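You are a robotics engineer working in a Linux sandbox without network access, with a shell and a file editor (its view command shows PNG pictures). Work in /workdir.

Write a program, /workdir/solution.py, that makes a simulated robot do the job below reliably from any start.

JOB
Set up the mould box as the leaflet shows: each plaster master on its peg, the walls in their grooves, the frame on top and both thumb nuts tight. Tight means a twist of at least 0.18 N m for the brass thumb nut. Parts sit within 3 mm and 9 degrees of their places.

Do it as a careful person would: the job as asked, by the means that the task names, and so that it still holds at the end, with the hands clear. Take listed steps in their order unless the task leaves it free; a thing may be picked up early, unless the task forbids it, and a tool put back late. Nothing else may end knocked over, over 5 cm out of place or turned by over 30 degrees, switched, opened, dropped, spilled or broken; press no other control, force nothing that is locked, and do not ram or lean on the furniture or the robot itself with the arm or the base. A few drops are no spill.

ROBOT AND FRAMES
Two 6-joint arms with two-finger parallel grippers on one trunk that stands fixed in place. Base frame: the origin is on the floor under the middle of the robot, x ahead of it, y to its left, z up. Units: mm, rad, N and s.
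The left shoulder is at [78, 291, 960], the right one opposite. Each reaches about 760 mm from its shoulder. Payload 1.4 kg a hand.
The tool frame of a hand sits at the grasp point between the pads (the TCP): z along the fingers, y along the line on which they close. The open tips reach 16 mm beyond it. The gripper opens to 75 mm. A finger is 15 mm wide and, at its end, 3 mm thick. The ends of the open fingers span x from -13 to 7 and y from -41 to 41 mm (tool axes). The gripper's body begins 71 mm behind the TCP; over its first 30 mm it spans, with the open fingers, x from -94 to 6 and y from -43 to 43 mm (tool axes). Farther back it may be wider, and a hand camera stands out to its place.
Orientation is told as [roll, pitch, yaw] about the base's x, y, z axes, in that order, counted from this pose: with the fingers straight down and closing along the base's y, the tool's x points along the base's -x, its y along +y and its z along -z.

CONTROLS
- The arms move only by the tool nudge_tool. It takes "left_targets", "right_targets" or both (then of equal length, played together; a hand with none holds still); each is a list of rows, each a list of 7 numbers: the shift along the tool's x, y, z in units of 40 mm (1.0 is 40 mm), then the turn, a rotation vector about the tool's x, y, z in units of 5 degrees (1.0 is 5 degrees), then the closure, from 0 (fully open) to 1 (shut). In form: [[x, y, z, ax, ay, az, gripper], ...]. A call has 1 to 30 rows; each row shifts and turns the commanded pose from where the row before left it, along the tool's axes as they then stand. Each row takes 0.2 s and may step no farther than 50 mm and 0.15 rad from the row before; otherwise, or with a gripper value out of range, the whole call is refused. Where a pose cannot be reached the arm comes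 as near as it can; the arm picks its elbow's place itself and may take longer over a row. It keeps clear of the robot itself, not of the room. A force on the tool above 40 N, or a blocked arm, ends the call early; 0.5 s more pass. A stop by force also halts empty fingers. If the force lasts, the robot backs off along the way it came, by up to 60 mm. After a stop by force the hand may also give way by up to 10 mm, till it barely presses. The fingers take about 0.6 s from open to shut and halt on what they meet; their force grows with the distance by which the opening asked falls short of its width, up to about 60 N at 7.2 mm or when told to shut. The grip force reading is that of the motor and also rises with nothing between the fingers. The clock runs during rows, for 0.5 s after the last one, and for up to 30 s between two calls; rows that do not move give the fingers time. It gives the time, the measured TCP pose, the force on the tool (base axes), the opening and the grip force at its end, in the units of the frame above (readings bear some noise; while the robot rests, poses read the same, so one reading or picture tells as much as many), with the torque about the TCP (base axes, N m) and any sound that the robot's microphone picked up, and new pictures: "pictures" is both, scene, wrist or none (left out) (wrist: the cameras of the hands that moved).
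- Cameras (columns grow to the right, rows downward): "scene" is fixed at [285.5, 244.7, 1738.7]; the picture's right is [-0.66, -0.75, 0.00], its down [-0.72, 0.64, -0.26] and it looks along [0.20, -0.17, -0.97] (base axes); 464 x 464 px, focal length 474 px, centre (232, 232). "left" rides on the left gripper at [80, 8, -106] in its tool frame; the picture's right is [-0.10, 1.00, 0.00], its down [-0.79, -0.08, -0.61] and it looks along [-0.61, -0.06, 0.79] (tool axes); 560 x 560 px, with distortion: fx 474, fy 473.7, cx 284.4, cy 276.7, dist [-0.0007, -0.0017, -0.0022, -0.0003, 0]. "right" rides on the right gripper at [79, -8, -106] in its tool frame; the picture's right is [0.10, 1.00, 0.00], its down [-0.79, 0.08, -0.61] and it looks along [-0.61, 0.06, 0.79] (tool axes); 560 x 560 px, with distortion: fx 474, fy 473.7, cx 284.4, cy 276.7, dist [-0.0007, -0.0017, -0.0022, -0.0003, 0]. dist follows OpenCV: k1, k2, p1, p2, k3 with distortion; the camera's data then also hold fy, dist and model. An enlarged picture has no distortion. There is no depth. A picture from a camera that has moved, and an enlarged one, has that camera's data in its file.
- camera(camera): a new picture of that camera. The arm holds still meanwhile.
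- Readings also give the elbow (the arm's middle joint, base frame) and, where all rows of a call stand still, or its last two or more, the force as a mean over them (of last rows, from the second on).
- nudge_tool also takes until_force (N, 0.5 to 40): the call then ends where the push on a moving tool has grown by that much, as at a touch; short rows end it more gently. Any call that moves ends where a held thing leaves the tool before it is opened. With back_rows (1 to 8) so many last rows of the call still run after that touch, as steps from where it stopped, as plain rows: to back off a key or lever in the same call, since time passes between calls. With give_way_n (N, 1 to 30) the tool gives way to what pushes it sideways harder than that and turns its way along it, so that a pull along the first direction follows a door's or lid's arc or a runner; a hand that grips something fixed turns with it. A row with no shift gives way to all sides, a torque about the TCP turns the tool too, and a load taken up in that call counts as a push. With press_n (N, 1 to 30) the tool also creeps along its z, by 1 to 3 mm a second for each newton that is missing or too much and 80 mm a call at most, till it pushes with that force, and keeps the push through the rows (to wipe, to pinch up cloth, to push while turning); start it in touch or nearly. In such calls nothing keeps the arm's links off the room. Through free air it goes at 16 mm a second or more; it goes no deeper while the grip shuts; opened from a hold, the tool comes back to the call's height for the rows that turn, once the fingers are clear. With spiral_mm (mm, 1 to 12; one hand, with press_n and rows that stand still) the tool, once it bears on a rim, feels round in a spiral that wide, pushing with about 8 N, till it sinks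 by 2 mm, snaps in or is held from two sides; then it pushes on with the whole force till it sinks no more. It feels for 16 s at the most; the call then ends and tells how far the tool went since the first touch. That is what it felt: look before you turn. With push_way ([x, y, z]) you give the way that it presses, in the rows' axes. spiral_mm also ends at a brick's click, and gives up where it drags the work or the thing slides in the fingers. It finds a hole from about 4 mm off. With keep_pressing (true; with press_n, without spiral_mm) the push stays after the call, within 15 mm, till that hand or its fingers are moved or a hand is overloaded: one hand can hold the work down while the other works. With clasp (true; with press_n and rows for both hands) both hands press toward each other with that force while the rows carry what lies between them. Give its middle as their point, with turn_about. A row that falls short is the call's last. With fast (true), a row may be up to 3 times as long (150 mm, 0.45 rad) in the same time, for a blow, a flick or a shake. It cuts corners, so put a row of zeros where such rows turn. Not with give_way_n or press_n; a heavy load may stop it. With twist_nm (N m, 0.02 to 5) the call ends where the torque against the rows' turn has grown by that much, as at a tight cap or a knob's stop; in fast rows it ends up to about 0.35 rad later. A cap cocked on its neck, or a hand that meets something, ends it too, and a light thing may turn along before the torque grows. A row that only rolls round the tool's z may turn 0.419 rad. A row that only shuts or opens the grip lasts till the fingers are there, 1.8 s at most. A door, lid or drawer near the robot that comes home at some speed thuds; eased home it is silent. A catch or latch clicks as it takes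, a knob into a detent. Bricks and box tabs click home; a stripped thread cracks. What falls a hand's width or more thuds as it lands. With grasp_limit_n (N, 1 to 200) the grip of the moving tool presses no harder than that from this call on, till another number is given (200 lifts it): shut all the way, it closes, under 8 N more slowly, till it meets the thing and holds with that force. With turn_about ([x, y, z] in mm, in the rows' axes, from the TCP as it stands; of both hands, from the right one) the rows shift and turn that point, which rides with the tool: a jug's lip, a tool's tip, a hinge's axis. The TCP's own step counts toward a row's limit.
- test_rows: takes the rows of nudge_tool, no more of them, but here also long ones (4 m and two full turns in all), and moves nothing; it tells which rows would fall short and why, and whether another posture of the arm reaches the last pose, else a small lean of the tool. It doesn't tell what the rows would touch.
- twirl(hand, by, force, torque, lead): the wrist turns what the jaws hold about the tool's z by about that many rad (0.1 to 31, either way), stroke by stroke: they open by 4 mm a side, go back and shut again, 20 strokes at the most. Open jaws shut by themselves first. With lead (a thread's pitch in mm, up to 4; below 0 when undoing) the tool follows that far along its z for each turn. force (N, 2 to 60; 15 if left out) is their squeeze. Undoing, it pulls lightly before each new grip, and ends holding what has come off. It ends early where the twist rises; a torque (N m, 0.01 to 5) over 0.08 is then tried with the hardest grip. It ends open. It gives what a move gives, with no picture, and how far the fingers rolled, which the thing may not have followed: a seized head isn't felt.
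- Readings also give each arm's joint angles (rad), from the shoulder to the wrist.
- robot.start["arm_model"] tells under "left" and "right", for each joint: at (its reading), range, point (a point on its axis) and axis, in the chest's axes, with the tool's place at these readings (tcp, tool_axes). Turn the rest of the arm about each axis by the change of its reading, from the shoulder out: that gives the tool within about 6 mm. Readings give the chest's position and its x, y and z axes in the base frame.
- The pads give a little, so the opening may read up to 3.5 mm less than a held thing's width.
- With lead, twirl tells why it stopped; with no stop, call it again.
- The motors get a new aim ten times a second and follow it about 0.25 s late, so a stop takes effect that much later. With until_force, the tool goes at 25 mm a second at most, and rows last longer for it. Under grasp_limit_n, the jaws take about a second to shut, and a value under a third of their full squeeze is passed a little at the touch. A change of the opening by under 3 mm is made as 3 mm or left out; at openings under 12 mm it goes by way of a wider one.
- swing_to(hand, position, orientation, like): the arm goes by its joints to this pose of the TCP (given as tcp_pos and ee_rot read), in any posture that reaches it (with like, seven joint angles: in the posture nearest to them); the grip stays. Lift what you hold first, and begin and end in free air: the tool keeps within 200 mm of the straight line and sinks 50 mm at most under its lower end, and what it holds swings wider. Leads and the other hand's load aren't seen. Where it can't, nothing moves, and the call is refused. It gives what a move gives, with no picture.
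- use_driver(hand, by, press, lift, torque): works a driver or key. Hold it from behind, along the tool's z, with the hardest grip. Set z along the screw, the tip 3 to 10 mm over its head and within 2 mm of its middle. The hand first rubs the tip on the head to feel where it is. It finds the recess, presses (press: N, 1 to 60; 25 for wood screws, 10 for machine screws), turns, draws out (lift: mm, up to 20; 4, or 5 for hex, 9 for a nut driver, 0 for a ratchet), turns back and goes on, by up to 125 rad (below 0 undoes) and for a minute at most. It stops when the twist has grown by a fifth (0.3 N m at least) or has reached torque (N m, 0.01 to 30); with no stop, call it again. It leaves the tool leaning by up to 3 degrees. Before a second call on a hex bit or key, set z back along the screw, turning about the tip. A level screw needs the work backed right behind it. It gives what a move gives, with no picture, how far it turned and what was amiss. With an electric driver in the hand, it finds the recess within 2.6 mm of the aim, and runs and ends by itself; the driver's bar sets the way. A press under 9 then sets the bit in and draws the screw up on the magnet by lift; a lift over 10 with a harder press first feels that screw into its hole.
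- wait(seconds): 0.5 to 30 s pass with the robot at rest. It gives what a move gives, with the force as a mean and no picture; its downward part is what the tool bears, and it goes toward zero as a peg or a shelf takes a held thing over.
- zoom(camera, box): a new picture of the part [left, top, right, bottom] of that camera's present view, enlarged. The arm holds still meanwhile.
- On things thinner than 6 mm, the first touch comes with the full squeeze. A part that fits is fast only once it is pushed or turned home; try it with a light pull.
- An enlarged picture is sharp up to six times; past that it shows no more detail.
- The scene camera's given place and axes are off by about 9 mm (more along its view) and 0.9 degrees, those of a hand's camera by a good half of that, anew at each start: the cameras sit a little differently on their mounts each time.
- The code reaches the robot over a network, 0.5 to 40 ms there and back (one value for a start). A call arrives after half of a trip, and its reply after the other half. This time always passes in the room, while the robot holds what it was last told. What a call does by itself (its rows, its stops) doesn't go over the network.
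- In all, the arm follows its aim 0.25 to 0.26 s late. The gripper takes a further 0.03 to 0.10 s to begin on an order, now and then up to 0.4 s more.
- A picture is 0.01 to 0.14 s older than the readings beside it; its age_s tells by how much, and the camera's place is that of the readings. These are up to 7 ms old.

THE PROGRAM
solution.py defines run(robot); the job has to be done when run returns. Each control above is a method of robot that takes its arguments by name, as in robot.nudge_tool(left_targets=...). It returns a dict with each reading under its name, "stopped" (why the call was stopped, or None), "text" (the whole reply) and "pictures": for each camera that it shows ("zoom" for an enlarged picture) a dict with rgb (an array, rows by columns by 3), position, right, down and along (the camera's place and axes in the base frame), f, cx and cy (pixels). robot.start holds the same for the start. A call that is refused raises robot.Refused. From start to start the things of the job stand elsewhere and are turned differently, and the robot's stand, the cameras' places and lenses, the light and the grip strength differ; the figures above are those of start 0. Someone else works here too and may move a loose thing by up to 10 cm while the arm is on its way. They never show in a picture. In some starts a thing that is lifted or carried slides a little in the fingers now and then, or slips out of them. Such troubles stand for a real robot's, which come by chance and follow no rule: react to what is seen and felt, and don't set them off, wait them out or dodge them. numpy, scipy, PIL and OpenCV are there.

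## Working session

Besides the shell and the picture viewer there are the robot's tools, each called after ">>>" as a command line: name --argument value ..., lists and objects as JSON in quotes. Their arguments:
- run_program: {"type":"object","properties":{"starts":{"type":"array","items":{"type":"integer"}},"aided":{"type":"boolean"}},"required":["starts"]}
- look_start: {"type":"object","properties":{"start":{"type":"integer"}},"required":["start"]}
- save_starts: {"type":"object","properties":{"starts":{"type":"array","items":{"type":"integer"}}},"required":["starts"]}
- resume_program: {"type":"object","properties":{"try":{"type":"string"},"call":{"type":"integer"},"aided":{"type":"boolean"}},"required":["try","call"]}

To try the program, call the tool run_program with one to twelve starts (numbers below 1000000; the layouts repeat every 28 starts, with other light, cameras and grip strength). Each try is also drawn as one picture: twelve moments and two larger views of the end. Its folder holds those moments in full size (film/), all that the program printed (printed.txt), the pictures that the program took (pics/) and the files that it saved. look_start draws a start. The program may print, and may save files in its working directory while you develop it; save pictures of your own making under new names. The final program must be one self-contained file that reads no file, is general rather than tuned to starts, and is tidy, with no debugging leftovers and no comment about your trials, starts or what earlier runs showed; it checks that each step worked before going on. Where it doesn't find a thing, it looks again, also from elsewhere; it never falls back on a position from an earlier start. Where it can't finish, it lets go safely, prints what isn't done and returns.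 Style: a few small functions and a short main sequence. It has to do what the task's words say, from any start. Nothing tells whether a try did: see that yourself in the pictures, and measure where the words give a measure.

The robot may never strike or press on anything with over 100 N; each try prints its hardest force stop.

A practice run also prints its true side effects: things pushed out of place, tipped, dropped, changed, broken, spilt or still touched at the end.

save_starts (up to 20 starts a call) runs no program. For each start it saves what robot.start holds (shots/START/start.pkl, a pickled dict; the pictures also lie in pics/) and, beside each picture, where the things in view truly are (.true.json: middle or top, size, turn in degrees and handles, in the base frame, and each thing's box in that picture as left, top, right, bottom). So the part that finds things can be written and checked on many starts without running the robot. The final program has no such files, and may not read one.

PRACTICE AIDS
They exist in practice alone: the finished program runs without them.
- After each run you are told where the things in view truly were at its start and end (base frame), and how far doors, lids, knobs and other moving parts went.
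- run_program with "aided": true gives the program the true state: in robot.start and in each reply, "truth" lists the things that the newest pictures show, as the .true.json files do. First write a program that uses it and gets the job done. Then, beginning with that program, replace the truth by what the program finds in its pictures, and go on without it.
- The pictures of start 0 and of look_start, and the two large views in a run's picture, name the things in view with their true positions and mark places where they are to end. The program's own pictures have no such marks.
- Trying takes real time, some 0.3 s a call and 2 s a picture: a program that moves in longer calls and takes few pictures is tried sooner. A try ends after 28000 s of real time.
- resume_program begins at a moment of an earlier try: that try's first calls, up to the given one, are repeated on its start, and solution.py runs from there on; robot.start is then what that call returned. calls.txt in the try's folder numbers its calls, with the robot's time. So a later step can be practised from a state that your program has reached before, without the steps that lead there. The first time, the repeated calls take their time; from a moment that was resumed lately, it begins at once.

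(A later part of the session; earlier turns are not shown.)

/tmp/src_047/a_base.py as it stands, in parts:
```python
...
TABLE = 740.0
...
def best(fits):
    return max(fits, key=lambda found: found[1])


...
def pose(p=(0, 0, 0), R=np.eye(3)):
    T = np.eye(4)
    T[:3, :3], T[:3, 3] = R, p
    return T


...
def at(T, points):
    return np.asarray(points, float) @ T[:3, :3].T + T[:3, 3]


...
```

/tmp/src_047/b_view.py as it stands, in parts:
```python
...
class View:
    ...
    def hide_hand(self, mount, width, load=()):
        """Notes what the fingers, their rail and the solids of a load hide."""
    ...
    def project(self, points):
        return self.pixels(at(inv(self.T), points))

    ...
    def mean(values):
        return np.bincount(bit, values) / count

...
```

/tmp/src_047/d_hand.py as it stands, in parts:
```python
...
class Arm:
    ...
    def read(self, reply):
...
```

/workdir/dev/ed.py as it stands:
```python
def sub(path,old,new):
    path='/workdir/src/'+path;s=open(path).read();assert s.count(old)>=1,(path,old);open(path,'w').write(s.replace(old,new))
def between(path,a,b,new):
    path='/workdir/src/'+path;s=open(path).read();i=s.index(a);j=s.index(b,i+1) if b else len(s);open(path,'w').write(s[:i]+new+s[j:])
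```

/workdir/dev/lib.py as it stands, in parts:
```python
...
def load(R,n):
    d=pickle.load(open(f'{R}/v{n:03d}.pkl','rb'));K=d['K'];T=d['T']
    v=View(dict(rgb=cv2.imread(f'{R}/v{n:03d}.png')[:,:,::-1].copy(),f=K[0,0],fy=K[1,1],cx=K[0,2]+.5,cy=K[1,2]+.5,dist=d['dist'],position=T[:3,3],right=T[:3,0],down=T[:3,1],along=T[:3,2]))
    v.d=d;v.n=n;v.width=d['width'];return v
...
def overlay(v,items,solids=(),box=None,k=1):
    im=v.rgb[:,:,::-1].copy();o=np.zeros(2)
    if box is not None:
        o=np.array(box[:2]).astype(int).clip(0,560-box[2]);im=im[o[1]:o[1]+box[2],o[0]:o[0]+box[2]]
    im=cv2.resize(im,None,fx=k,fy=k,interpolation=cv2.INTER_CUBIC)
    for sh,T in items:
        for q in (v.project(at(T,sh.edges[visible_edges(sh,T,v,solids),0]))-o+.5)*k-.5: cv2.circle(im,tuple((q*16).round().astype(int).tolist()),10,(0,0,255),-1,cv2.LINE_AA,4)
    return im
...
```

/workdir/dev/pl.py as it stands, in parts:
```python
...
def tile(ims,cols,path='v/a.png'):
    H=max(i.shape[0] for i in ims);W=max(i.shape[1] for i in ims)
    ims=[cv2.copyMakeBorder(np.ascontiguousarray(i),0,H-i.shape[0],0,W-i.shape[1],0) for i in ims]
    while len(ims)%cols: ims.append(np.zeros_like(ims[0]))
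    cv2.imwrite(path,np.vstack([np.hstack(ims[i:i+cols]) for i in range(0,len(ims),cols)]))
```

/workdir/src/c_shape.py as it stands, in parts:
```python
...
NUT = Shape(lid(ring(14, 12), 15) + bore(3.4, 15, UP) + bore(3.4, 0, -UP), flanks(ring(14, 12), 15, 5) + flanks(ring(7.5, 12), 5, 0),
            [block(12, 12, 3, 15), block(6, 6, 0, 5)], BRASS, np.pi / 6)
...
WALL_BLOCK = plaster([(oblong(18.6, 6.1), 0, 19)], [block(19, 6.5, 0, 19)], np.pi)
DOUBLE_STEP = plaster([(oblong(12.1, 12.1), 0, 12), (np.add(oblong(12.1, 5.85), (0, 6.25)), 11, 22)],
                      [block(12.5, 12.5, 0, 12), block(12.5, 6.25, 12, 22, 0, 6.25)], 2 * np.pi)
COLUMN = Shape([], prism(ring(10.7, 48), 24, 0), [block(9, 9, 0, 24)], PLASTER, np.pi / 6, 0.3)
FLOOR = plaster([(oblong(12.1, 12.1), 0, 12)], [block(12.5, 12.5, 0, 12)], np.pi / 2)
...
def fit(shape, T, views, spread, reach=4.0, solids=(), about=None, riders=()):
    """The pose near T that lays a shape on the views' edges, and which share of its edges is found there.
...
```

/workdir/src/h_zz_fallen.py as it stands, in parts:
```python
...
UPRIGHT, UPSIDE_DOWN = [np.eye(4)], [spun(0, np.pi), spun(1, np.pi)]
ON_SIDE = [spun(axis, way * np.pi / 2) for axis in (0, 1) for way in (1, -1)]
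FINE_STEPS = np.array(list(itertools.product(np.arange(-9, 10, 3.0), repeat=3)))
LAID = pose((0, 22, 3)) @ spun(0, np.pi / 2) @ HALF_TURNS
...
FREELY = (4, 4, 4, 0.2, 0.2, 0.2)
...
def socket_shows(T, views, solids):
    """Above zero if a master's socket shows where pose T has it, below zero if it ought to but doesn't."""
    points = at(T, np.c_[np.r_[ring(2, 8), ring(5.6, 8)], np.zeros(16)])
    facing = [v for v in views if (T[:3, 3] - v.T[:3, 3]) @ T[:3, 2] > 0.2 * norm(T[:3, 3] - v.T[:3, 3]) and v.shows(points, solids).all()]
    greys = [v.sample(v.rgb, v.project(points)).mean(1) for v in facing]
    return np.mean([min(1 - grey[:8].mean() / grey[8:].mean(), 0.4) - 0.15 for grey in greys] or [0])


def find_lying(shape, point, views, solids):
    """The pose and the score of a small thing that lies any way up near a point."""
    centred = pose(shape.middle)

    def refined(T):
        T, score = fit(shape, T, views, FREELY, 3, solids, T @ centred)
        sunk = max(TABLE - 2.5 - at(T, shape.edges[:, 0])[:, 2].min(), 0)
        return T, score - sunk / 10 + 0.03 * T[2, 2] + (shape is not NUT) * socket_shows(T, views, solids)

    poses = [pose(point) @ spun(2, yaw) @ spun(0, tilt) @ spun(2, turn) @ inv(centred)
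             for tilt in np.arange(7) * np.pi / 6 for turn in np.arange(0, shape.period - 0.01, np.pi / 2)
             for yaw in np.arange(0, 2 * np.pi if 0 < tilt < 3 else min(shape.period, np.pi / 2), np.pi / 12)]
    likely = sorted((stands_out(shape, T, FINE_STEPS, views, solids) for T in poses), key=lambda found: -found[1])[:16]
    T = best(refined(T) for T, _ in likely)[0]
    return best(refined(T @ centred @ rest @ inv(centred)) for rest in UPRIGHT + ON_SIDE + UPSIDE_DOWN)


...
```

View /workdir/v/a.png

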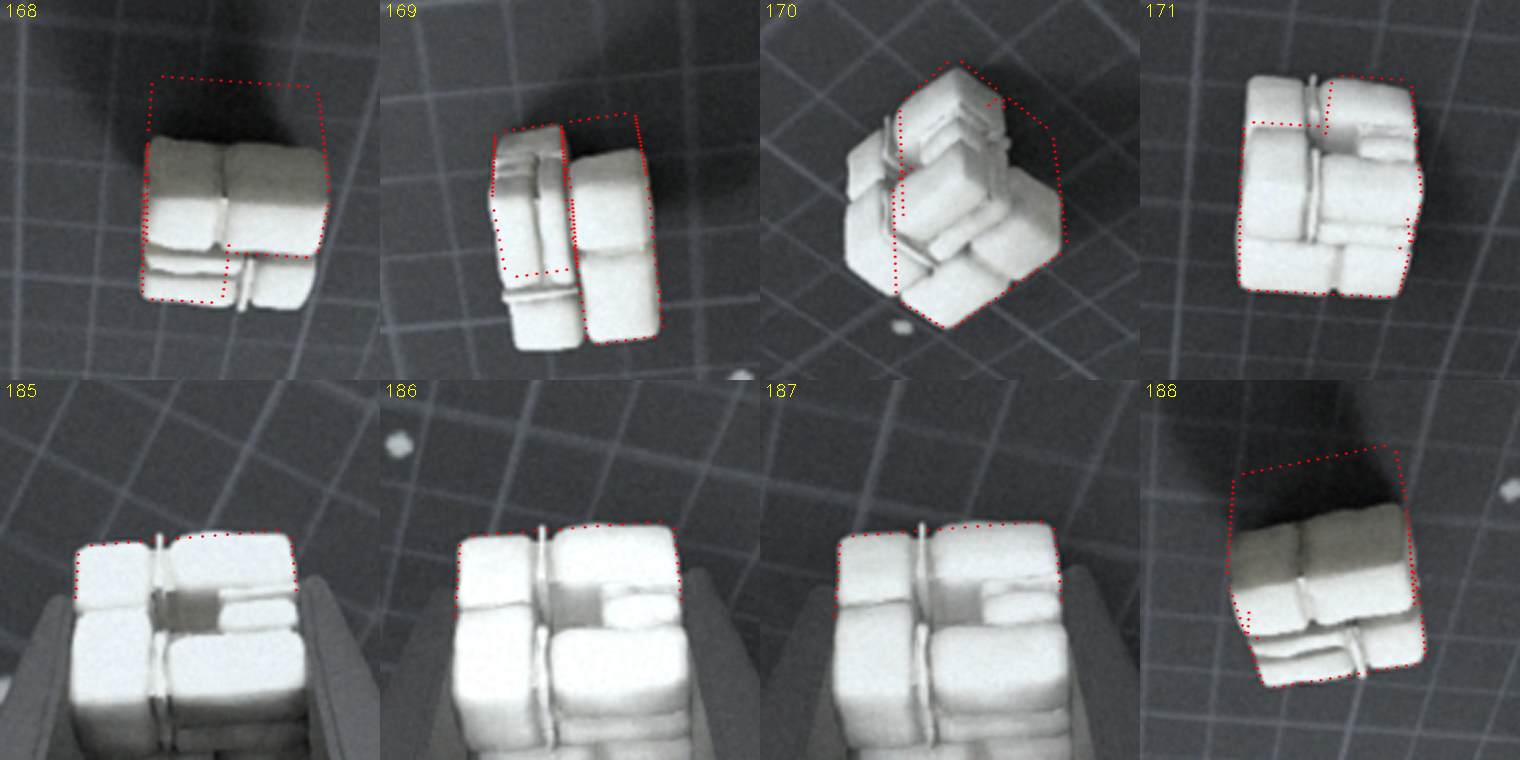

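```bash
cd /workdir; cat > dev/t39.py <<'E'
exec(open('/workdir/dev/lib.py').read())
import re
CUBE=[pose(R=R) for R in Rotation.create_group('O').as_matrix()]
def case(R,ns,shape,point):
    views=[]
    for n in ns:
        v=load(R,n);v.hide_hand(v.d['mount'],v.width);views.append(v)
    centred=pose(shape.middle);solids=()
    def refined(T):
        T, score = fit(shape, T, views, FREELY, 3, solids, T @ centred)
        sunk = max(TABLE - 2.5 - at(T, shape.edges[:, 0])[:, 2].min(), 0)
        return T, score, sunk, socket_shows(T, views, solids)
    t=time.time();T,s=find_lying(shape,np.array(point),views,());print('found',s,T[:3,:3].round(1).tolist(),at(T,shape.middle),time.time()-t)
    out=[refined(T@centred@U@inv(centred)) for U in CUBE]
    for T,s,k,so in sorted(out,key=lambda o:-o[1])[:8]: print('  %.2f sunk %.1f sock %.2f'%(s,k,so),'x',T[:3,0],'y',T[:3,1],'z',T[:3,2],at(T,shape.middle))
    return views,sorted(out,key=lambda o:-o[1])
R=glob.glob('runs/046_start73*')[0]
views,out=case(R,[168,169,170,171],DOUBLE_STEP,(284.6,337,752.5))
ims=[]
for o in out[:2]:
  for v in views:
    c=v.project(at(o[0],DOUBLE_STEP.middle));ims.append(overlay(v,[(DOUBLE_STEP,o[0])],(),(c[0]-70,c[1]-70,140),2.5))
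tile(ims,4)
E
python3 dev/t39.py
```

```text
found 0.9263692474431546 [[-0.0, -1.0, 0.0], [0.0, -0.0, -1.0], [1.0, -0.0, 0.0]] [284.84 337.61 752.08] 14.451581478118896
  0.81 sunk 0.0 sock 0.02 x [-1.   -0.03 -0.01] y [-0.01  0.03  1.  ] z [-0.03  1.   -0.03] [284.91 337.2  752.47]
  0.74 sunk 0.0 sock -0.13 x [ 1.    0.05 -0.01] y [ 0.05 -0.98 -0.17] z [-0.02  0.17 -0.99] [284.93 336.89 752.9 ]
  0.68 sunk 0.0 sock -0.04 x [ 0.   -0.03  1.  ] y [ 1.    0.04 -0.  ] z [-0.04  1.    0.03] [284.8  337.71 752.27]
  0.68 sunk 0.0 sock 0.25 x [-0.    0.03  1.  ] y [-1.   -0.04 -0.  ] z [ 0.04 -1.    0.03] [284.84 337.61 752.08]
  0.66 sunk 0.0 sock 0.25 x [ 1.    0.03 -0.  ] y [0.   0.02 1.  ] z [ 0.03 -1.    0.02] [284.77 337.52 752.13]
  0.65 sunk 0.0 sock 0.25 x [-1.   -0.03 -0.  ] y [ 0.   -0.04 -1.  ] z [ 0.03 -1.    0.04] [284.78 337.74 752.06]
  0.65 sunk 0.0 sock -0.13 x [ 0.04 -0.99 -0.16] y [-1.   -0.04 -0.  ] z [-0.01  0.16 -0.99] [284.95 336.84 752.8 ]
  0.65 sunk 0.0 sock -0.02 x [ 0.01  0.03 -1.  ] y [-1.   -0.04 -0.01] z [-0.04  1.    0.03] [284.8  337.77 752.41]
```

View /workdir/v/a.png

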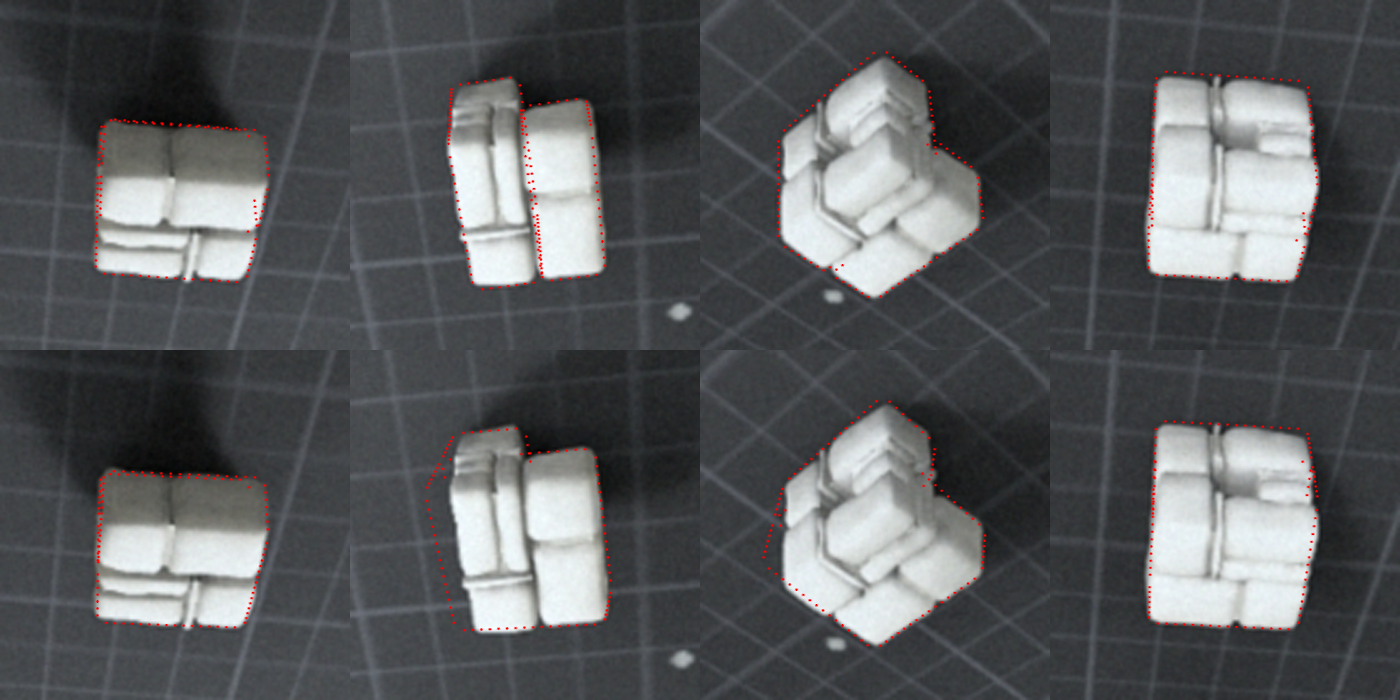

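```bash
cd /workdir; cat > /tmp/e.py <<'E'
exec(open('/workdir/dev/ed.py').read())
sub('h_zz_fallen.py','min(1 - grey[:8].mean() / grey[8:].mean(), 0.4) - 0.15 for grey','np.clip(1 - grey[:8].mean() / (grey[8:].min() + 1), 0, 0.4) - 0.15 for grey')
sub('h_zz_fallen.py','for rest in UPRIGHT + ON_SIDE + UPSIDE_DOWN)','for rest in CUBE_TURNS)')
sub('h_zz_fallen.py','FINE_STEPS =','CUBE_TURNS = [pose(R=R) for R in Rotation.create_group("O").as_matrix()]\nFINE_STEPS =')
E
python3 /tmp/e.py; cat > dev/t40.py <<'E'
import os;os.environ['OMP_NUM_THREADS']='1';os.environ['OPENBLAS_NUM_THREADS']='1'
exec(open('/workdir/dev/lib.py').read())
import re;cv2.setNumThreads(1)
SH={'double step':DOUBLE_STEP,'wall block':WALL_BLOCK,'column':COLUMN,'floor square':FLOOR}
cases=[]
for f in sorted(glob.glob('runs/04[3-7]*/log.txt')):
    vs=[];k=0
    for l in open(f):
        m=re.match(r'\d+  VIEW (\d+)',l)
        if m: vs.append(int(m[1]))
        m=re.match(r'\d+ INSPECT (double step|wall block|column|floor square) \(.*?\) ([\d.]+) tilt ([\d.]+) \((.*?)\) (T\[.*\])',l)
        if m and float(m[2])>0.45:
            k+=1
            if k<=(6 if '046_start73' in f else 3): cases.append((os.path.dirname(f),vs[-4:],m[1],float(m[2]),float(m[3]),np.array(eval(m[4]))+[-12.3,15.3,0],m[5]))
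for R,ns,name,s0,t0,p,tr in cases[int(sys.argv[1])::2]:
    views=[]
    for n in ns:
        v=load(R,n);v.hide_hand(v.d['mount'],v.width);views.append(v)
    T,s=find_lying(SH[name],p,views,())
    print(R[5:],ns[0],name,'old %.2f %.0f'%(s0,t0),'new %.2f %.0f'%(s,np.degrees(np.arccos(min(T[2,2],1)))),'sock %.2f'%socket_shows(T,views,()),'up',T[2,:3].round(1),tr,flush=True)
E
(timeout 560 python3 dev/t40.py 0 > /tmp/a0.txt &) ; timeout 560 python3 dev/t40.py 1 > /tmp/a1.txt; sleep 10; sort /tmp/a0.txt /tmp/a1.txt
```

```text
046_start73 110 column old 0.96 0 new 0.96 0 sock 0.00 up [-0.  0.  1.] T[-1.1,-1.4,0.4 y-9 t0]
046_start73 154 double step old 1.00 139 new 0.98 139 sock 0.23 up [-0.   0.7 -0.7] T[-1.3,-1.2,0.7 y-179 t139]
046_start73 158 double step old 0.98 139 new 0.92 139 sock 0.18 up [-0.   0.7 -0.8] T[-1.3,-1.3,0.7 y-180 t139]
046_start73 168 double step old 0.93 88 new 0.68 92 sock -0.13 up [-0.  1. -0.] T[-0.9,-0.7,-0.9 y-89 t90]
046_start73 178 double step old 1.04 139 new 1.02 139 sock 0.23 up [ 0.   0.7 -0.8] T[-0.9,-1.6,0.5 y179 t139]
046_start73 188 double step old 0.91 85 new 0.66 88 sock -0.15 up [-0.  1.  0.] T[-0.4,-1.8,-1.0 y-177 t90]
046_start74 100 column old 0.77 0 new 0.77 0 sock 0.00 up [ 0. -0.  1.] T[-0.1,-2.4,0.5 y12 t0]
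046_start74 62 double step old 0.79 2 new 0.79 2 sock 0.00 up [-0.  0.  1.] T[-0.2,-2.5,-0.1 y-0 t0]
046_start74 96 column old 0.83 0 new 0.79 0 sock 0.00 up [0. 0. 1.] T[-0.1,-2.5,0.6 y9 t0]
046_start75 82 floor square old 0.86 4 new 0.86 4 sock 0.00 up [-0.   0.1  1. ] T[-0.0,-0.3,0.4 y-1 t0]
046_start76 45 double step old 0.74 3 new 0.74 3 sock 0.00 up [-0.  0.  1.] T[-0.9,-0.4,-0.4 y0 t0]
046_start78 60 wall block old 0.89 2 new 0.89 2 sock 0.00 up [0. 0. 1.] T[1.1,1.2,0.5 y-0 t0]
046_start78 87 wall block old 0.75 94 new 0.68 88 sock -0.15 up [0. 1. 0.] T[0.8,0.7,-0.5 y7 t90]
046_start78 91 wall block old 0.84 94 new 0.69 88 sock -0.15 up [0. 1. 0.] T[0.8,0.7,-0.4 y2 t90]
046_start79 71 double step old 0.72 3 new 0.69 3 sock 0.00 up [0.  0.1 1. ] T[0.2,-1.2,-0.1 y-2 t0]
046_start79 75 double step old 0.72 3 new 0.69 3 sock 0.00 up [0.  0.1 1. ] T[0.2,-1.3,-0.1 y-2 t0]
046_start82 162 wall block old 0.48 50 new 0.41 58 sock 0.00 up [-0.  -0.8  0.5] T[47.4,4.2,4.1 y-0 t0]
046_start82 204 wall block old 0.58 6 new 0.55 4 sock 0.00 up [ 0.  -0.1  1. ] T[299.5,-168.6,4.6 y34 t0]
046_start82 96 wall block old 0.63 2 new 0.55 4 sock 0.00 up [ 0.  -0.1  1. ] T[273.1,-157.7,0.2 y-36 t0]
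046_start84 51 wall block old 0.91 1 new 0.83 2 sock 0.00 up [-0.  0.  1.] T[0.1,-0.9,0.7 y-0 t0]
047_start87 66 floor square old 0.94 178 new 0.89 178 sock 0.22 up [-0.  0. -1.] T[50.4,1.2,0.1 y0 t180]
047_start87 70 floor square old 0.93 177 new 0.86 177 sock 0.15 up [ 0.1  0.  -1. ] T[50.4,1.3,0.3 y0 t180]
047_start87 80 floor square old 0.97 90 new 0.76 90 sock -0.12 up [-0. -1. -0.] T[49.5,0.6,-0.5 y20 t90]
047_start89 42 wall block old 0.91 1 new 0.91 1 sock 0.00 up [-0.  0.  1.] T[-1.1,0.0,0.8 y1 t0]
047_start91 78 floor square old 0.87 3 new 0.87 3 sock 0.00 up [ 0. -0.  1.] T[1.1,0.9,0.0 y1 t0]
047_start93 22 floor square old 0.86 3 new 0.86 3 sock 0.00 up [-0. -0.  1.] T[-0.2,-0.7,-0.1 y-0 t0]
```

```bash
cd /workdir; cat > /tmp/e.py <<'E'
exec(open('/workdir/dev/ed.py').read())
sub('h_zz_fallen.py','np.clip(1 - grey[:8].mean() / (grey[8:].min() + 1), 0, 0.4) - 0.15 for grey','min(1 - grey[:8].mean() / grey[8:].mean(), 0.4) - 0.15 for grey')
sub('h_zz_fallen.py','''        sunk = max(TABLE - 2.5 - at(T, shape.edges[:, 0])[:, 2].min(), 0)
        return T, score - sunk / 10 + 0.03 * T[2, 2] + (shape is not NUT) * socket_shows(T, views, solids)
''','''        return T, score - max(TABLE - 2.5 - at(T, shape.edges[:, 0])[:, 2].min(), 0) / 10
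''')
sub('h_zz_fallen.py','''    return best(refined(T @ centred @ rest @ inv(centred)) for rest in CUBE_TURNS)
''','''    fits = [refined(T @ centred @ turn @ inv(centred)) for turn in CUBE_TURNS]
    return best((T, score + 0.03 * T[2, 2] + (shape is not NUT) * socket_shows(T, views, solids))
                for T, score in fits if score > best(fits)[1] - 0.08)
''')
sub('h_zz_fallen.py','''lies any way up near a point."""''','''lies any way up near a point; its socket decides between like outlines."""''')
E
python3 /tmp/e.py; (timeout 560 python3 dev/t40.py 0 > /tmp/a0.txt &) ; timeout 560 python3 dev/t40.py 1 > /tmp/a1.txt; sleep 10; sort /tmp/a0.txt /tmp/a1.txt
```

```text
046_start73 110 column old 0.96 0 new 0.96 0 sock 0.00 up [-0.  0.  1.] T[-1.1,-1.4,0.4 y-9 t0]
046_start73 154 double step old 1.00 139 new 1.00 139 sock 0.25 up [-0.   0.7 -0.7] T[-1.3,-1.2,0.7 y-179 t139]
046_start73 158 double step old 0.98 139 new 0.98 139 sock 0.24 up [-0.   0.7 -0.8] T[-1.3,-1.3,0.7 y-180 t139]
046_start73 168 double step old 0.93 88 new 0.84 92 sock 0.02 up [-0.  1. -0.] T[-0.9,-0.7,-0.9 y-89 t90]
046_start73 178 double step old 1.04 139 new 1.04 139 sock 0.25 up [ 0.   0.7 -0.8] T[-0.9,-1.6,0.5 y179 t139]
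046_start73 188 double step old 0.91 85 new 0.74 88 sock -0.07 up [-0.  1.  0.] T[-0.4,-1.8,-1.0 y-177 t90]
046_start74 100 column old 0.77 0 new 0.77 0 sock 0.00 up [-0. -0.  1.] T[-0.1,-2.4,0.5 y12 t0]
046_start74 62 double step old 0.79 2 new 0.79 2 sock 0.00 up [-0.  0.  1.] T[-0.2,-2.5,-0.1 y-0 t0]
046_start74 96 column old 0.83 0 new 0.79 0 sock 0.00 up [0. 0. 1.] T[-0.1,-2.5,0.6 y9 t0]
046_start75 82 floor square old 0.86 4 new 0.86 4 sock 0.00 up [-0.   0.1  1. ] T[-0.0,-0.3,0.4 y-1 t0]
046_start76 45 double step old 0.74 3 new 0.74 3 sock 0.00 up [-0.  0.  1.] T[-0.9,-0.4,-0.4 y0 t0]
046_start78 60 wall block old 0.89 2 new 0.89 2 sock 0.00 up [0. 0. 1.] T[1.1,1.2,0.5 y-0 t0]
046_start78 87 wall block old 0.75 94 new 0.60 88 sock -0.23 up [0. 1. 0.] T[0.8,0.7,-0.5 y7 t90]
046_start78 91 wall block old 0.84 94 new 0.62 92 sock -0.22 up [-0.  1. -0.] T[0.8,0.7,-0.4 y2 t90]
046_start79 71 double step old 0.72 3 new 0.69 3 sock 0.00 up [0.  0.1 1. ] T[0.2,-1.2,-0.1 y-2 t0]
046_start79 75 double step old 0.72 3 new 0.69 3 sock 0.00 up [0.  0.1 1. ] T[0.2,-1.3,-0.1 y-2 t0]
046_start82 162 wall block old 0.48 50 new 0.41 58 sock 0.00 up [-0.  -0.8  0.5] T[47.4,4.2,4.1 y-0 t0]
046_start82 204 wall block old 0.58 6 new 0.55 4 sock 0.00 up [ 0.  -0.1  1. ] T[299.5,-168.6,4.6 y34 t0]
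046_start82 96 wall block old 0.63 2 new 0.54 4 sock 0.00 up [ 0.  -0.1  1. ] T[273.1,-157.7,0.2 y-36 t0]
046_start84 51 wall block old 0.91 1 new 0.83 2 sock 0.00 up [-0.  0.  1.] T[0.1,-0.9,0.7 y-0 t0]
047_start87 66 floor square old 0.94 178 new 0.91 178 sock 0.24 up [ 0. -0. -1.] T[50.4,1.2,0.1 y0 t180]
047_start87 70 floor square old 0.93 177 new 0.93 177 sock 0.22 up [ 0.1  0.  -1. ] T[50.4,1.3,0.3 y0 t180]
047_start87 80 floor square old 0.97 90 new 0.97 90 sock 0.10 up [ 1. -0. -0.] T[49.5,0.6,-0.5 y20 t90]
047_start89 42 wall block old 0.91 1 new 0.91 1 sock 0.00 up [-0.  0.  1.] T[-1.1,0.0,0.8 y1 t0]
047_start91 78 floor square old 0.87 3 new 0.87 3 sock 0.00 up [ 0. -0.  1.] T[1.1,0.9,0.0 y1 t0]
047_start93 22 floor square old 0.86 3 new 0.86 3 sock 0.00 up [-0. -0.  1.] T[-0.2,-0.7,-0.1 y-0 t0]
047_start96 43 wall block old 0.87 1 new 0.87 1 sock 0.00 up [-0.  0.  1.] T[0.4,0.0,0.7 y0 t0]
```

```bash
cd /workdir; grep -n "INSPECT wall block" runs/046_start78*/log.txt; sed -i 's/^R=glob.*/R=glob.glob("runs\/046_start78*")[0]/; s/^views,out=case.*/views,out=case(R,[91,92,93,94],WALL_BLOCK,eval(sys.argv[1])+np.array([-12.3,15.3,0]))/; s/at(o\[0\],DOUBLE_STEP/at(o[0],WALL_BLOCK/; s/\[(DOUBLE_STEP,o/[(WALL_BLOCK,o/' dev/t39.py; P=$(grep "INSPECT wall block" runs/046_start78*/log.txt | sed -n 3p | sed 's/.*tilt [0-9.]* \(([^)]*)\).*/\1/'); python3 dev/t39.py "np.array($P)"
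```

```text
225:219 INSPECT wall block (316,272,755) 0.89 tilt 1.93 (331.1,252.2,749.5) T[1.1,1.2,0.5 y-0 t0]
318:314 INSPECT wall block (328,256,748) 0.75 tilt 93.86 (342.8,236.7,746.5) T[0.8,0.7,-0.5 y7 t90]
331:330 INSPECT wall block (330.5,252,746.5) 0.84 tilt 94.26 (342.8,236.7,746.6) T[0.8,0.7,-0.4 y2 t90]
371:365 INSPECT wall block (326,309.2,750.5) 0.91 tilt 1.21 (338,293.7,749.5) T[0.0,1.7,0.5 y-0 t0]
found 0.6185984643305443 [[0.6, -0.0, -0.8], [-0.8, -0.0, -0.6], [-0.0, 1.0, -0.0]] [330.52 252.06 746.49] 4.9554853439331055
  0.84 sunk 0.0 sock -0.22 x [-0.59  0.81  0.  ] y [ 0.03  0.03 -1.  ] z [-0.81 -0.59 -0.04] [330.52 252.06 746.49]
  0.84 sunk 0.0 sock -0.22 x [ 0.59 -0.81 -0.  ] y [-0.03 -0.03  1.  ] z [-0.81 -0.59 -0.04] [330.52 252.06 746.49]
  0.84 sunk 0.0 sock -0.23 x [ 0.59 -0.81 -0.  ] y [ 0.03  0.03 -1.  ] z [0.81 0.59 0.04] [330.52 252.06 746.49]
  0.84 sunk 0.0 sock -0.23 x [-0.59  0.81  0.  ] y [-0.03 -0.03  1.  ] z [0.81 0.59 0.04] [330.52 252.06 746.49]
  0.58 sunk 1.1 sock 0.00 x [ 0.61 -0.79 -0.06] y [ 0.76  0.6  -0.26] z [0.24 0.11 0.96] [330.07 251.67 747.63]
  0.58 sunk 1.1 sock 0.00 x [-0.61  0.79  0.06] y [-0.76 -0.6   0.26] z [0.24 0.11 0.96] [330.07 251.67 747.63]
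  0.58 sunk 1.2 sock -0.19 x [-0.61  0.79  0.06] y [ 0.76  0.6  -0.26] z [-0.24 -0.11 -0.96] [330.07 251.67 747.63]
  0.58 sunk 1.2 sock -0.19 x [ 0.61 -0.79 -0.06] y [-0.76 -0.6   0.26] z [-0.24 -0.11 -0.96] [330.07 251.67 747.63]
```

View /workdir/v/a.png

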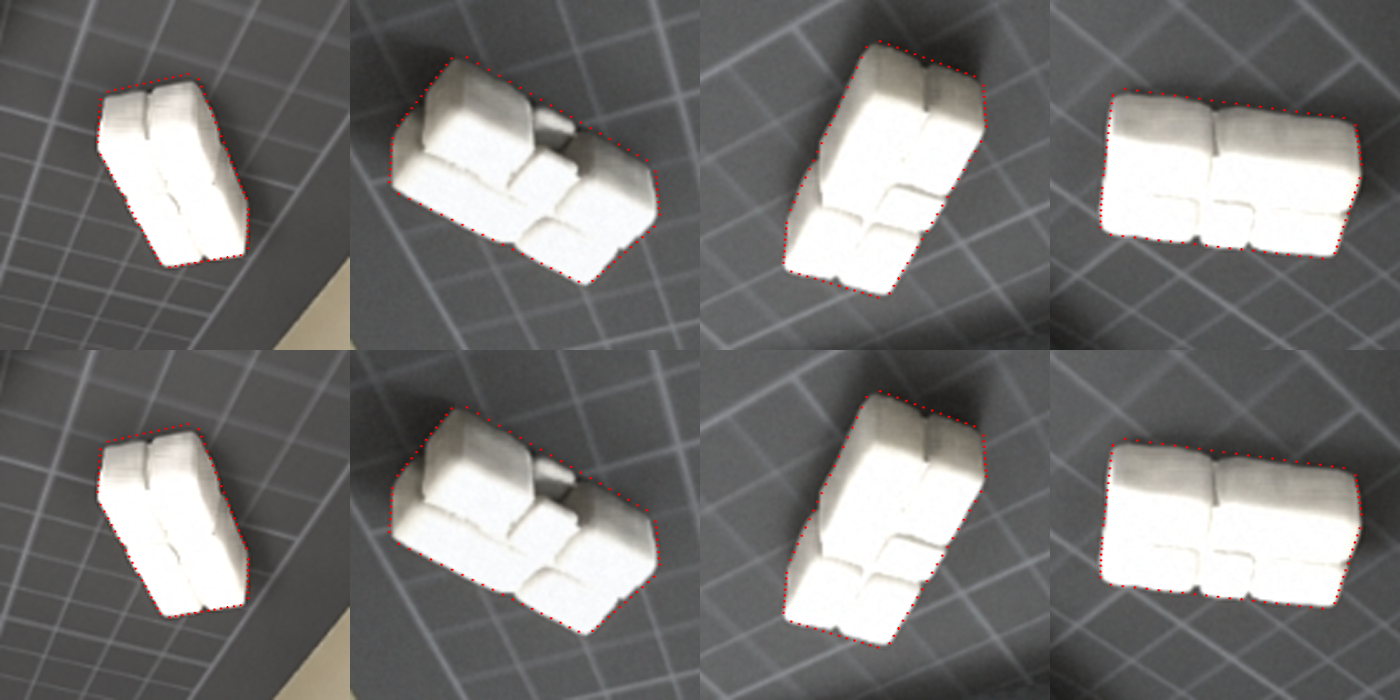

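```bash
cd /workdir; sed -i 's/min(1 - grey\[:8\].mean() \/ grey\[8:\].mean(), 0.4) - 0.15/np.clip(1 - grey[:8].mean() \/ grey[8:].mean(), 0, 0.4) - 0.15/' src/h_zz_fallen.py; for f in src/[a-z]_*.py; do awk -v f=$(basename $f) 'length($0)>120 && $0 !~ /#dbg$/ {print f":"NR":"$0}' $f; done
```

```text
b_view.py:20:        solids = [at(inv(mount), s) for s in [CORNERS * [67, 120, 20] + [-45.5, 0, -89.5], *finger_solids(width, FINGER_BACK, 1), *load]]
c_shape.py:56:            for e in segment(a + UP * low, b + UP * low, -UP, -UP, n) + segment(a + UP * low, a + UP * high, n + before, before, n)]
c_shape.py:102:    return Shape([], sum((prism(o, high - 0.5, low + 0.5) for o, low, high in outlines), []), boxes, PLASTER, period, 0.4)
c_shape.py:117:NUT = Shape(lid(ring(14, 12), 15) + bore(3.4, 15, UP) + bore(3.4, 0, -UP), flanks(ring(14, 12), 15, 5) + flanks(ring(7.5, 12), 5, 0),
c_shape.py:120:REST = Shape(lid(oblong(66, 6), 5), [], [block(6, 50, 0, 14, 60 * s) for s in (1, -1)] + [block(66, 6, 0, 5)], WOOD, np.pi)
c_shape.py:129:         *[("short wall", SHORT_WALL)] * 2, ("wall block", WALL_BLOCK), ("double step", DOUBLE_STEP), ("column", COLUMN),
c_shape.py:252:            step = np.linalg.solve((J.T * weight) @ J + np.eye(6), (J.T * weight) @ miss - change / np.maximum(spread, 1e-9))
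c_shape.py:267:            contrasts.append(contrast_of(((inside - outside) @ shape.colours.T).max(2), np.minimum(inside, outside).mean(2)))
d_hand.py:61:        self.q = q + np.linalg.solve(J.T @ J + np.eye(6) * 1600 ** 2, J.T @ (gap(forward(q, self.side), self.told) * trust))
d_hand.py:230:            for least in ([0, 0.005, 0, 0, 0, 0], [0.002, 0.005, 0.006, 0, 0, 0], [0.002, 0.005, 0.006, 0.001, 0.001, 0.002], 0):
d_hand.py:232:                change[free] = np.linalg.solve(J[:, free].T @ J[:, free] + 1e3 * np.eye(free.sum()), J[:, free].T @ miss)
d_hand.py:238:            self.kick = np.clip(self.kick + short * np.where(short > 0.8 * abs(change), 0.7, 0.3), 0.5 * STICTION, MOST_STICTION)
e_find.py:27:    return max((0, 4 * PITCH, -4 * PITCH), key=lambda shift: np.vdot(first, np.roll(second, round(shift / CELL), 0)).real)
e_find.py:37:        np.add.at(kernel, (np.round(spots.real).astype(int), np.round(spots.imag).astype(int)), outs * np.exp(1j * turn))
e_find.py:78:    score, turned = matches(slopes(views, shape, foot + top[0, 0, 2]), top[:, 0] @ [1, 1j, 0], top[:, 2] @ [1, 1j, 0], turns)
e_find.py:121:        table.append([(fits[s][0], fits[s][1] * (1 - blue) * (1 if (yellow > 0.15) == (s is NUT) else 0.7)) for s in shapes])
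f_bench.py:4:        np.array([(x, y, z) for x, z in ((0, -100), (60, -90), (97, -92), (112, -111), (85, -140), (0, -140)) for y in (-32, 32)])]
f_bench.py:6:                   + [(193 * s, y, z) for s in np.linspace(0, 1, 14) for z in np.arange(0, 265 * s, 15) for y in (-214, 214)])
f_bench.py:45:    return norm(off[:2]) < 2.6 and off[2] < 2.3 and (thing.shape.period < 1 or abs(wrap(off[5], thing.shape.period)) < 0.15)
f_bench.py:50:    return [(hull_planes(s), s.min(0), s.max(0)) for s in PALM + finger_solids(width, np.linspace(-5, -94, 88)[16 - FINGER_Z])]
f_bench.py:73:        self.things, self.fixed, self.pulled = [Thing(name, shape, NOWHERE) for name, shape in KINDS], np.zeros((0, 3)), 0.0
f_bench.py:115:        return [box_planes(t.T, box + [[0, 0, 0], [1, 1, 0]]) for t in self.things if t not in without for box in t.shape.boxes]
f_bench.py:124:        found = fit(thing.shape, T, views, spread, reach, self.solids(thing), about, [(t.shape, t.local, self.solids(t)) for t in riders])
f_bench.py:175:                views[-1].hide_hand(arm.mount, arm.width, [at(load.local, b[0] + (b[1] + 3) * CORNERS) for b in load.shape.boxes])
f_bench.py:191:        """Looks over the whole table, each time a little differently, and finds the things that are not where they were."""
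f_bench.py:208:        self.confirm(self.plate, views, [max(either_way, key=lambda T: T[:3, 0] @ self.plate.T[:3, 0] if known else lettering(T, views))])
f_bench.py:220:        for thing, (T, score) in zip(small, small and find_small([t.shape for t in small], views, self.free_cells(), self.solids())):
f_bench.py:234:        if not self.confirm(self.frame, views, [find_flat(FRAME, views, TABLE + z, cells)[0][0] for z in (REST_TOP, 0)]):
f_bench.py:243:        found = find_flat(kin[0].shape, views, TABLE + SLOT_FLOOR, self.free_cells(self.holder, *walls, *self.small()), len(kin))
g_plan.py:30:    return grips + [grip((0, 0, high), yaw, width, lean, cost + 1, 30, skew, short) for yaw, width, cost in sides * fetching
g_plan.py:52:TOP_GRIPS = {LONG_WALL: [grip((0, 0, 36), yaw, 6, extra=24) for yaw in (0, np.pi)], SHORT_WALL: [grip((0, 0, 36), 0, 6)]}
g_plan.py:114:    free &= (MAP[..., 0] > max(bench.mat[0, 0] + radius + 5, CLOSE_BY + 10)) & (MAP[..., 0] < 540) & (abs(MAP[..., 1]) < 400)
g_plan.py:123:        costs = onward + reach_cost(pick.arm, tools) + abs(wrap(yaw_of(tools) - yaw_of(pick.start @ pick.grip.held))) / 3
g_plan.py:132:    return cheapest(relays(bench, thing, goal, [pick._replace(goal=np.eye(4)) for pick in picks if pick.cost < HOPELESS], keep_clear))
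g_plan.py:165:    swept = swept < [norm(t.shape.size[:2]) + (80 if t.T[0, 3] < CLOSE_BY and body is bench.plate else 13) for t in small]
g_plan.py:172:        if total[k] < 1e3 and room[k].min() > min(room[k, 0] - 2, 8) and min(room_above(points, T, way.grip.width + RELEASE) for T in tools[k, 1:]) > 6:
g_plan.py:189:    return np.mean([arm.slack(raised(nuts @ turn @ SEATING_GRIPS[NUT][0].T, 15)) > margin for turn in turns(NUT)], axis=0)
g_plan.py:202:                         + least_reach_cost(arm, shape, plates @ seat, g, margin) for arm in bench.arms for g in SEATING_GRIPS[shape]], axis=0)
g_plan.py:204:            total += 25 * np.maximum(0.58 - np.max([stroke_share(arm, plates @ seat, margin) for arm in bench.arms], axis=0), 0)
g_plan.py:211:    x, y, turn = (a.ravel() for a in np.meshgrid(np.arange(320, 520, 20), np.arange(-20, 180, 20), np.arange(-6, 7) * 0.22))
g_plan.py:219:    holder, (aside, along) = bench.holder, np.reshape(np.meshgrid((0, -15, 15), distance * np.linspace(0.5, 1, 11)), (2, -1))
h_skills.py:80:    poses, unlikely = slid_poses(arm, arm.tool @ first, np.arange(-3, 4) * 0.6, np.arange(-2, 40) * 0.5, np.arange(-3, 4) * 0.07)
h_skills.py:113:    expect(norm(moved[:3]) < 8 and (plan.thing.shape.period < 1 or abs(moved[5]) < 0.15), f"the {plan.thing.name} has moved")
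h_skills.py:297:    spread = (0.4, 0.4, 0.2 if home else 1.0, 0.1, 0.01, 0.005) if thing.shape in WALLS else (1.5, 1.5, 1.5, 0.03, 0.03, 0.05)
h_znuts.py:17:        return min(arm.slack(on_nut(nut, yaw, dz)) for dz in (-30, 15)) > 3 and clearance(points, on_nut(nut, yaw, 3), ROUND_NUT) > 6
h_znuts.py:19:    run = max((list(run) for ok, run in itertools.groupby(np.arange(3.4, -3.4, -0.1), free) if ok), key=len, default=[0])
h_znuts.py:24:    return np.array([arm.towards(on_nut(nut, yaw, dz)) for yaw in np.linspace(start, end, int(abs(end - start) / 0.125) + 2)])
h_znuts.py:42:    """Turns a nut toward the last yaw or till it takes a twist, pressing the plate to the table; returns the yaw reached."""
h_znuts.py:86:    for nut, turns, twist in ((a, FREE_TURNS, SNUG), (b, MOST_TURNS, SNUG), (a, MOST_TURNS, TIGHT), (b, MOST_TURNS, TIGHT)):
h_zz_fallen.py:5:EXTENTS = {WALL_BLOCK: (38, 13, 19), DOUBLE_STEP: (25, 25, 22), COLUMN: (21, 21, 24), FLOOR: (25, 25, 12), NUT: (27, 27, 15)}
h_zz_fallen.py:11:FACES = {wall: [(wall, np.eye(4), (0, 10, 19)), (slab(wall.size[0], 22), LAID[0], (0, 10, 20, 34, 48))] for wall in WALLS}
h_zz_fallen.py:30:                yield Plan(cost + short / 4 + 3 * abs(T[2, 1]), thing, arm, Grip(held, held, width, 16, 0), thing.T, None)
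h_zz_fallen.py:81:    facing = [v for v in views if (T[:3, 3] - v.T[:3, 3]) @ T[:3, 2] > 0.2 * norm(T[:3, 3] - v.T[:3, 3]) and v.shows(points, solids).all()]
h_zz_fallen.py:87:    """The pose and the score of a small thing that lies any way up near a point; its socket decides between like outlines."""
h_zz_fallen.py:113:        mat = view.sample(grey, view.project(np.c_[view.lines[:, :2], np.full(len(view.lines), MAT)])) if len(view.lines) else 255
h_zz_fallen.py:117:             if t is not thing and t.found and any(t.shape.colours is c for c in alike) for middle, half in t.shape.boxes]
h_zz_fallen.py:147:    return [np.r_[MAP[p], heights[scores[(..., *p)].argmax()]] for p in peaks(scores.max(0), 3, 26) if scores[(..., *p)].max() > 0.08]
h_zz_fallen.py:151:    return fit(thing.shape, T, views, (8, 8, 8, 0.25, 0.25, 0.15), reach, bench.solids(thing), pose(at(T, thing.shape.middle)))
h_zz_fallen.py:158:    allowed = bench.anywhere() & ~covered([(t.shape, t.T) for t in bench.things if t is not thing and t.shape.colours is thing.shape.colours], 3)
h_zz_fallen.py:160:        shares = (cv2.GaussianBlur(colour_map(colours, TABLE + z + shape.size[2]), (0, 0), thing.shape.size[1] / 2 + 5) for z in heights)
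h_zzz_handover.py:8:    grips = [grip((x * (wall.size[0] - 7), 0, z), yaw, 44, lean, cost + (x * x < 1) + 2 * abs(lean)) for x, yaw, lean, (z, cost) in choices]
h_zzz_handover.py:30:        askew = [Grip(level @ g.T, level @ g.T, width, g.extra, g.cost + 4) for g in EDGE_GRIPS[wall.shape] if abs(lean) > 0.1]
h_zzz_handover.py:41:        costs = costs + reach_cost(arm, tools, MARGIN) + 4 * np.exp(-arm.slack(tools).clip(0) / 50) + HOPELESS * ~own_side
```

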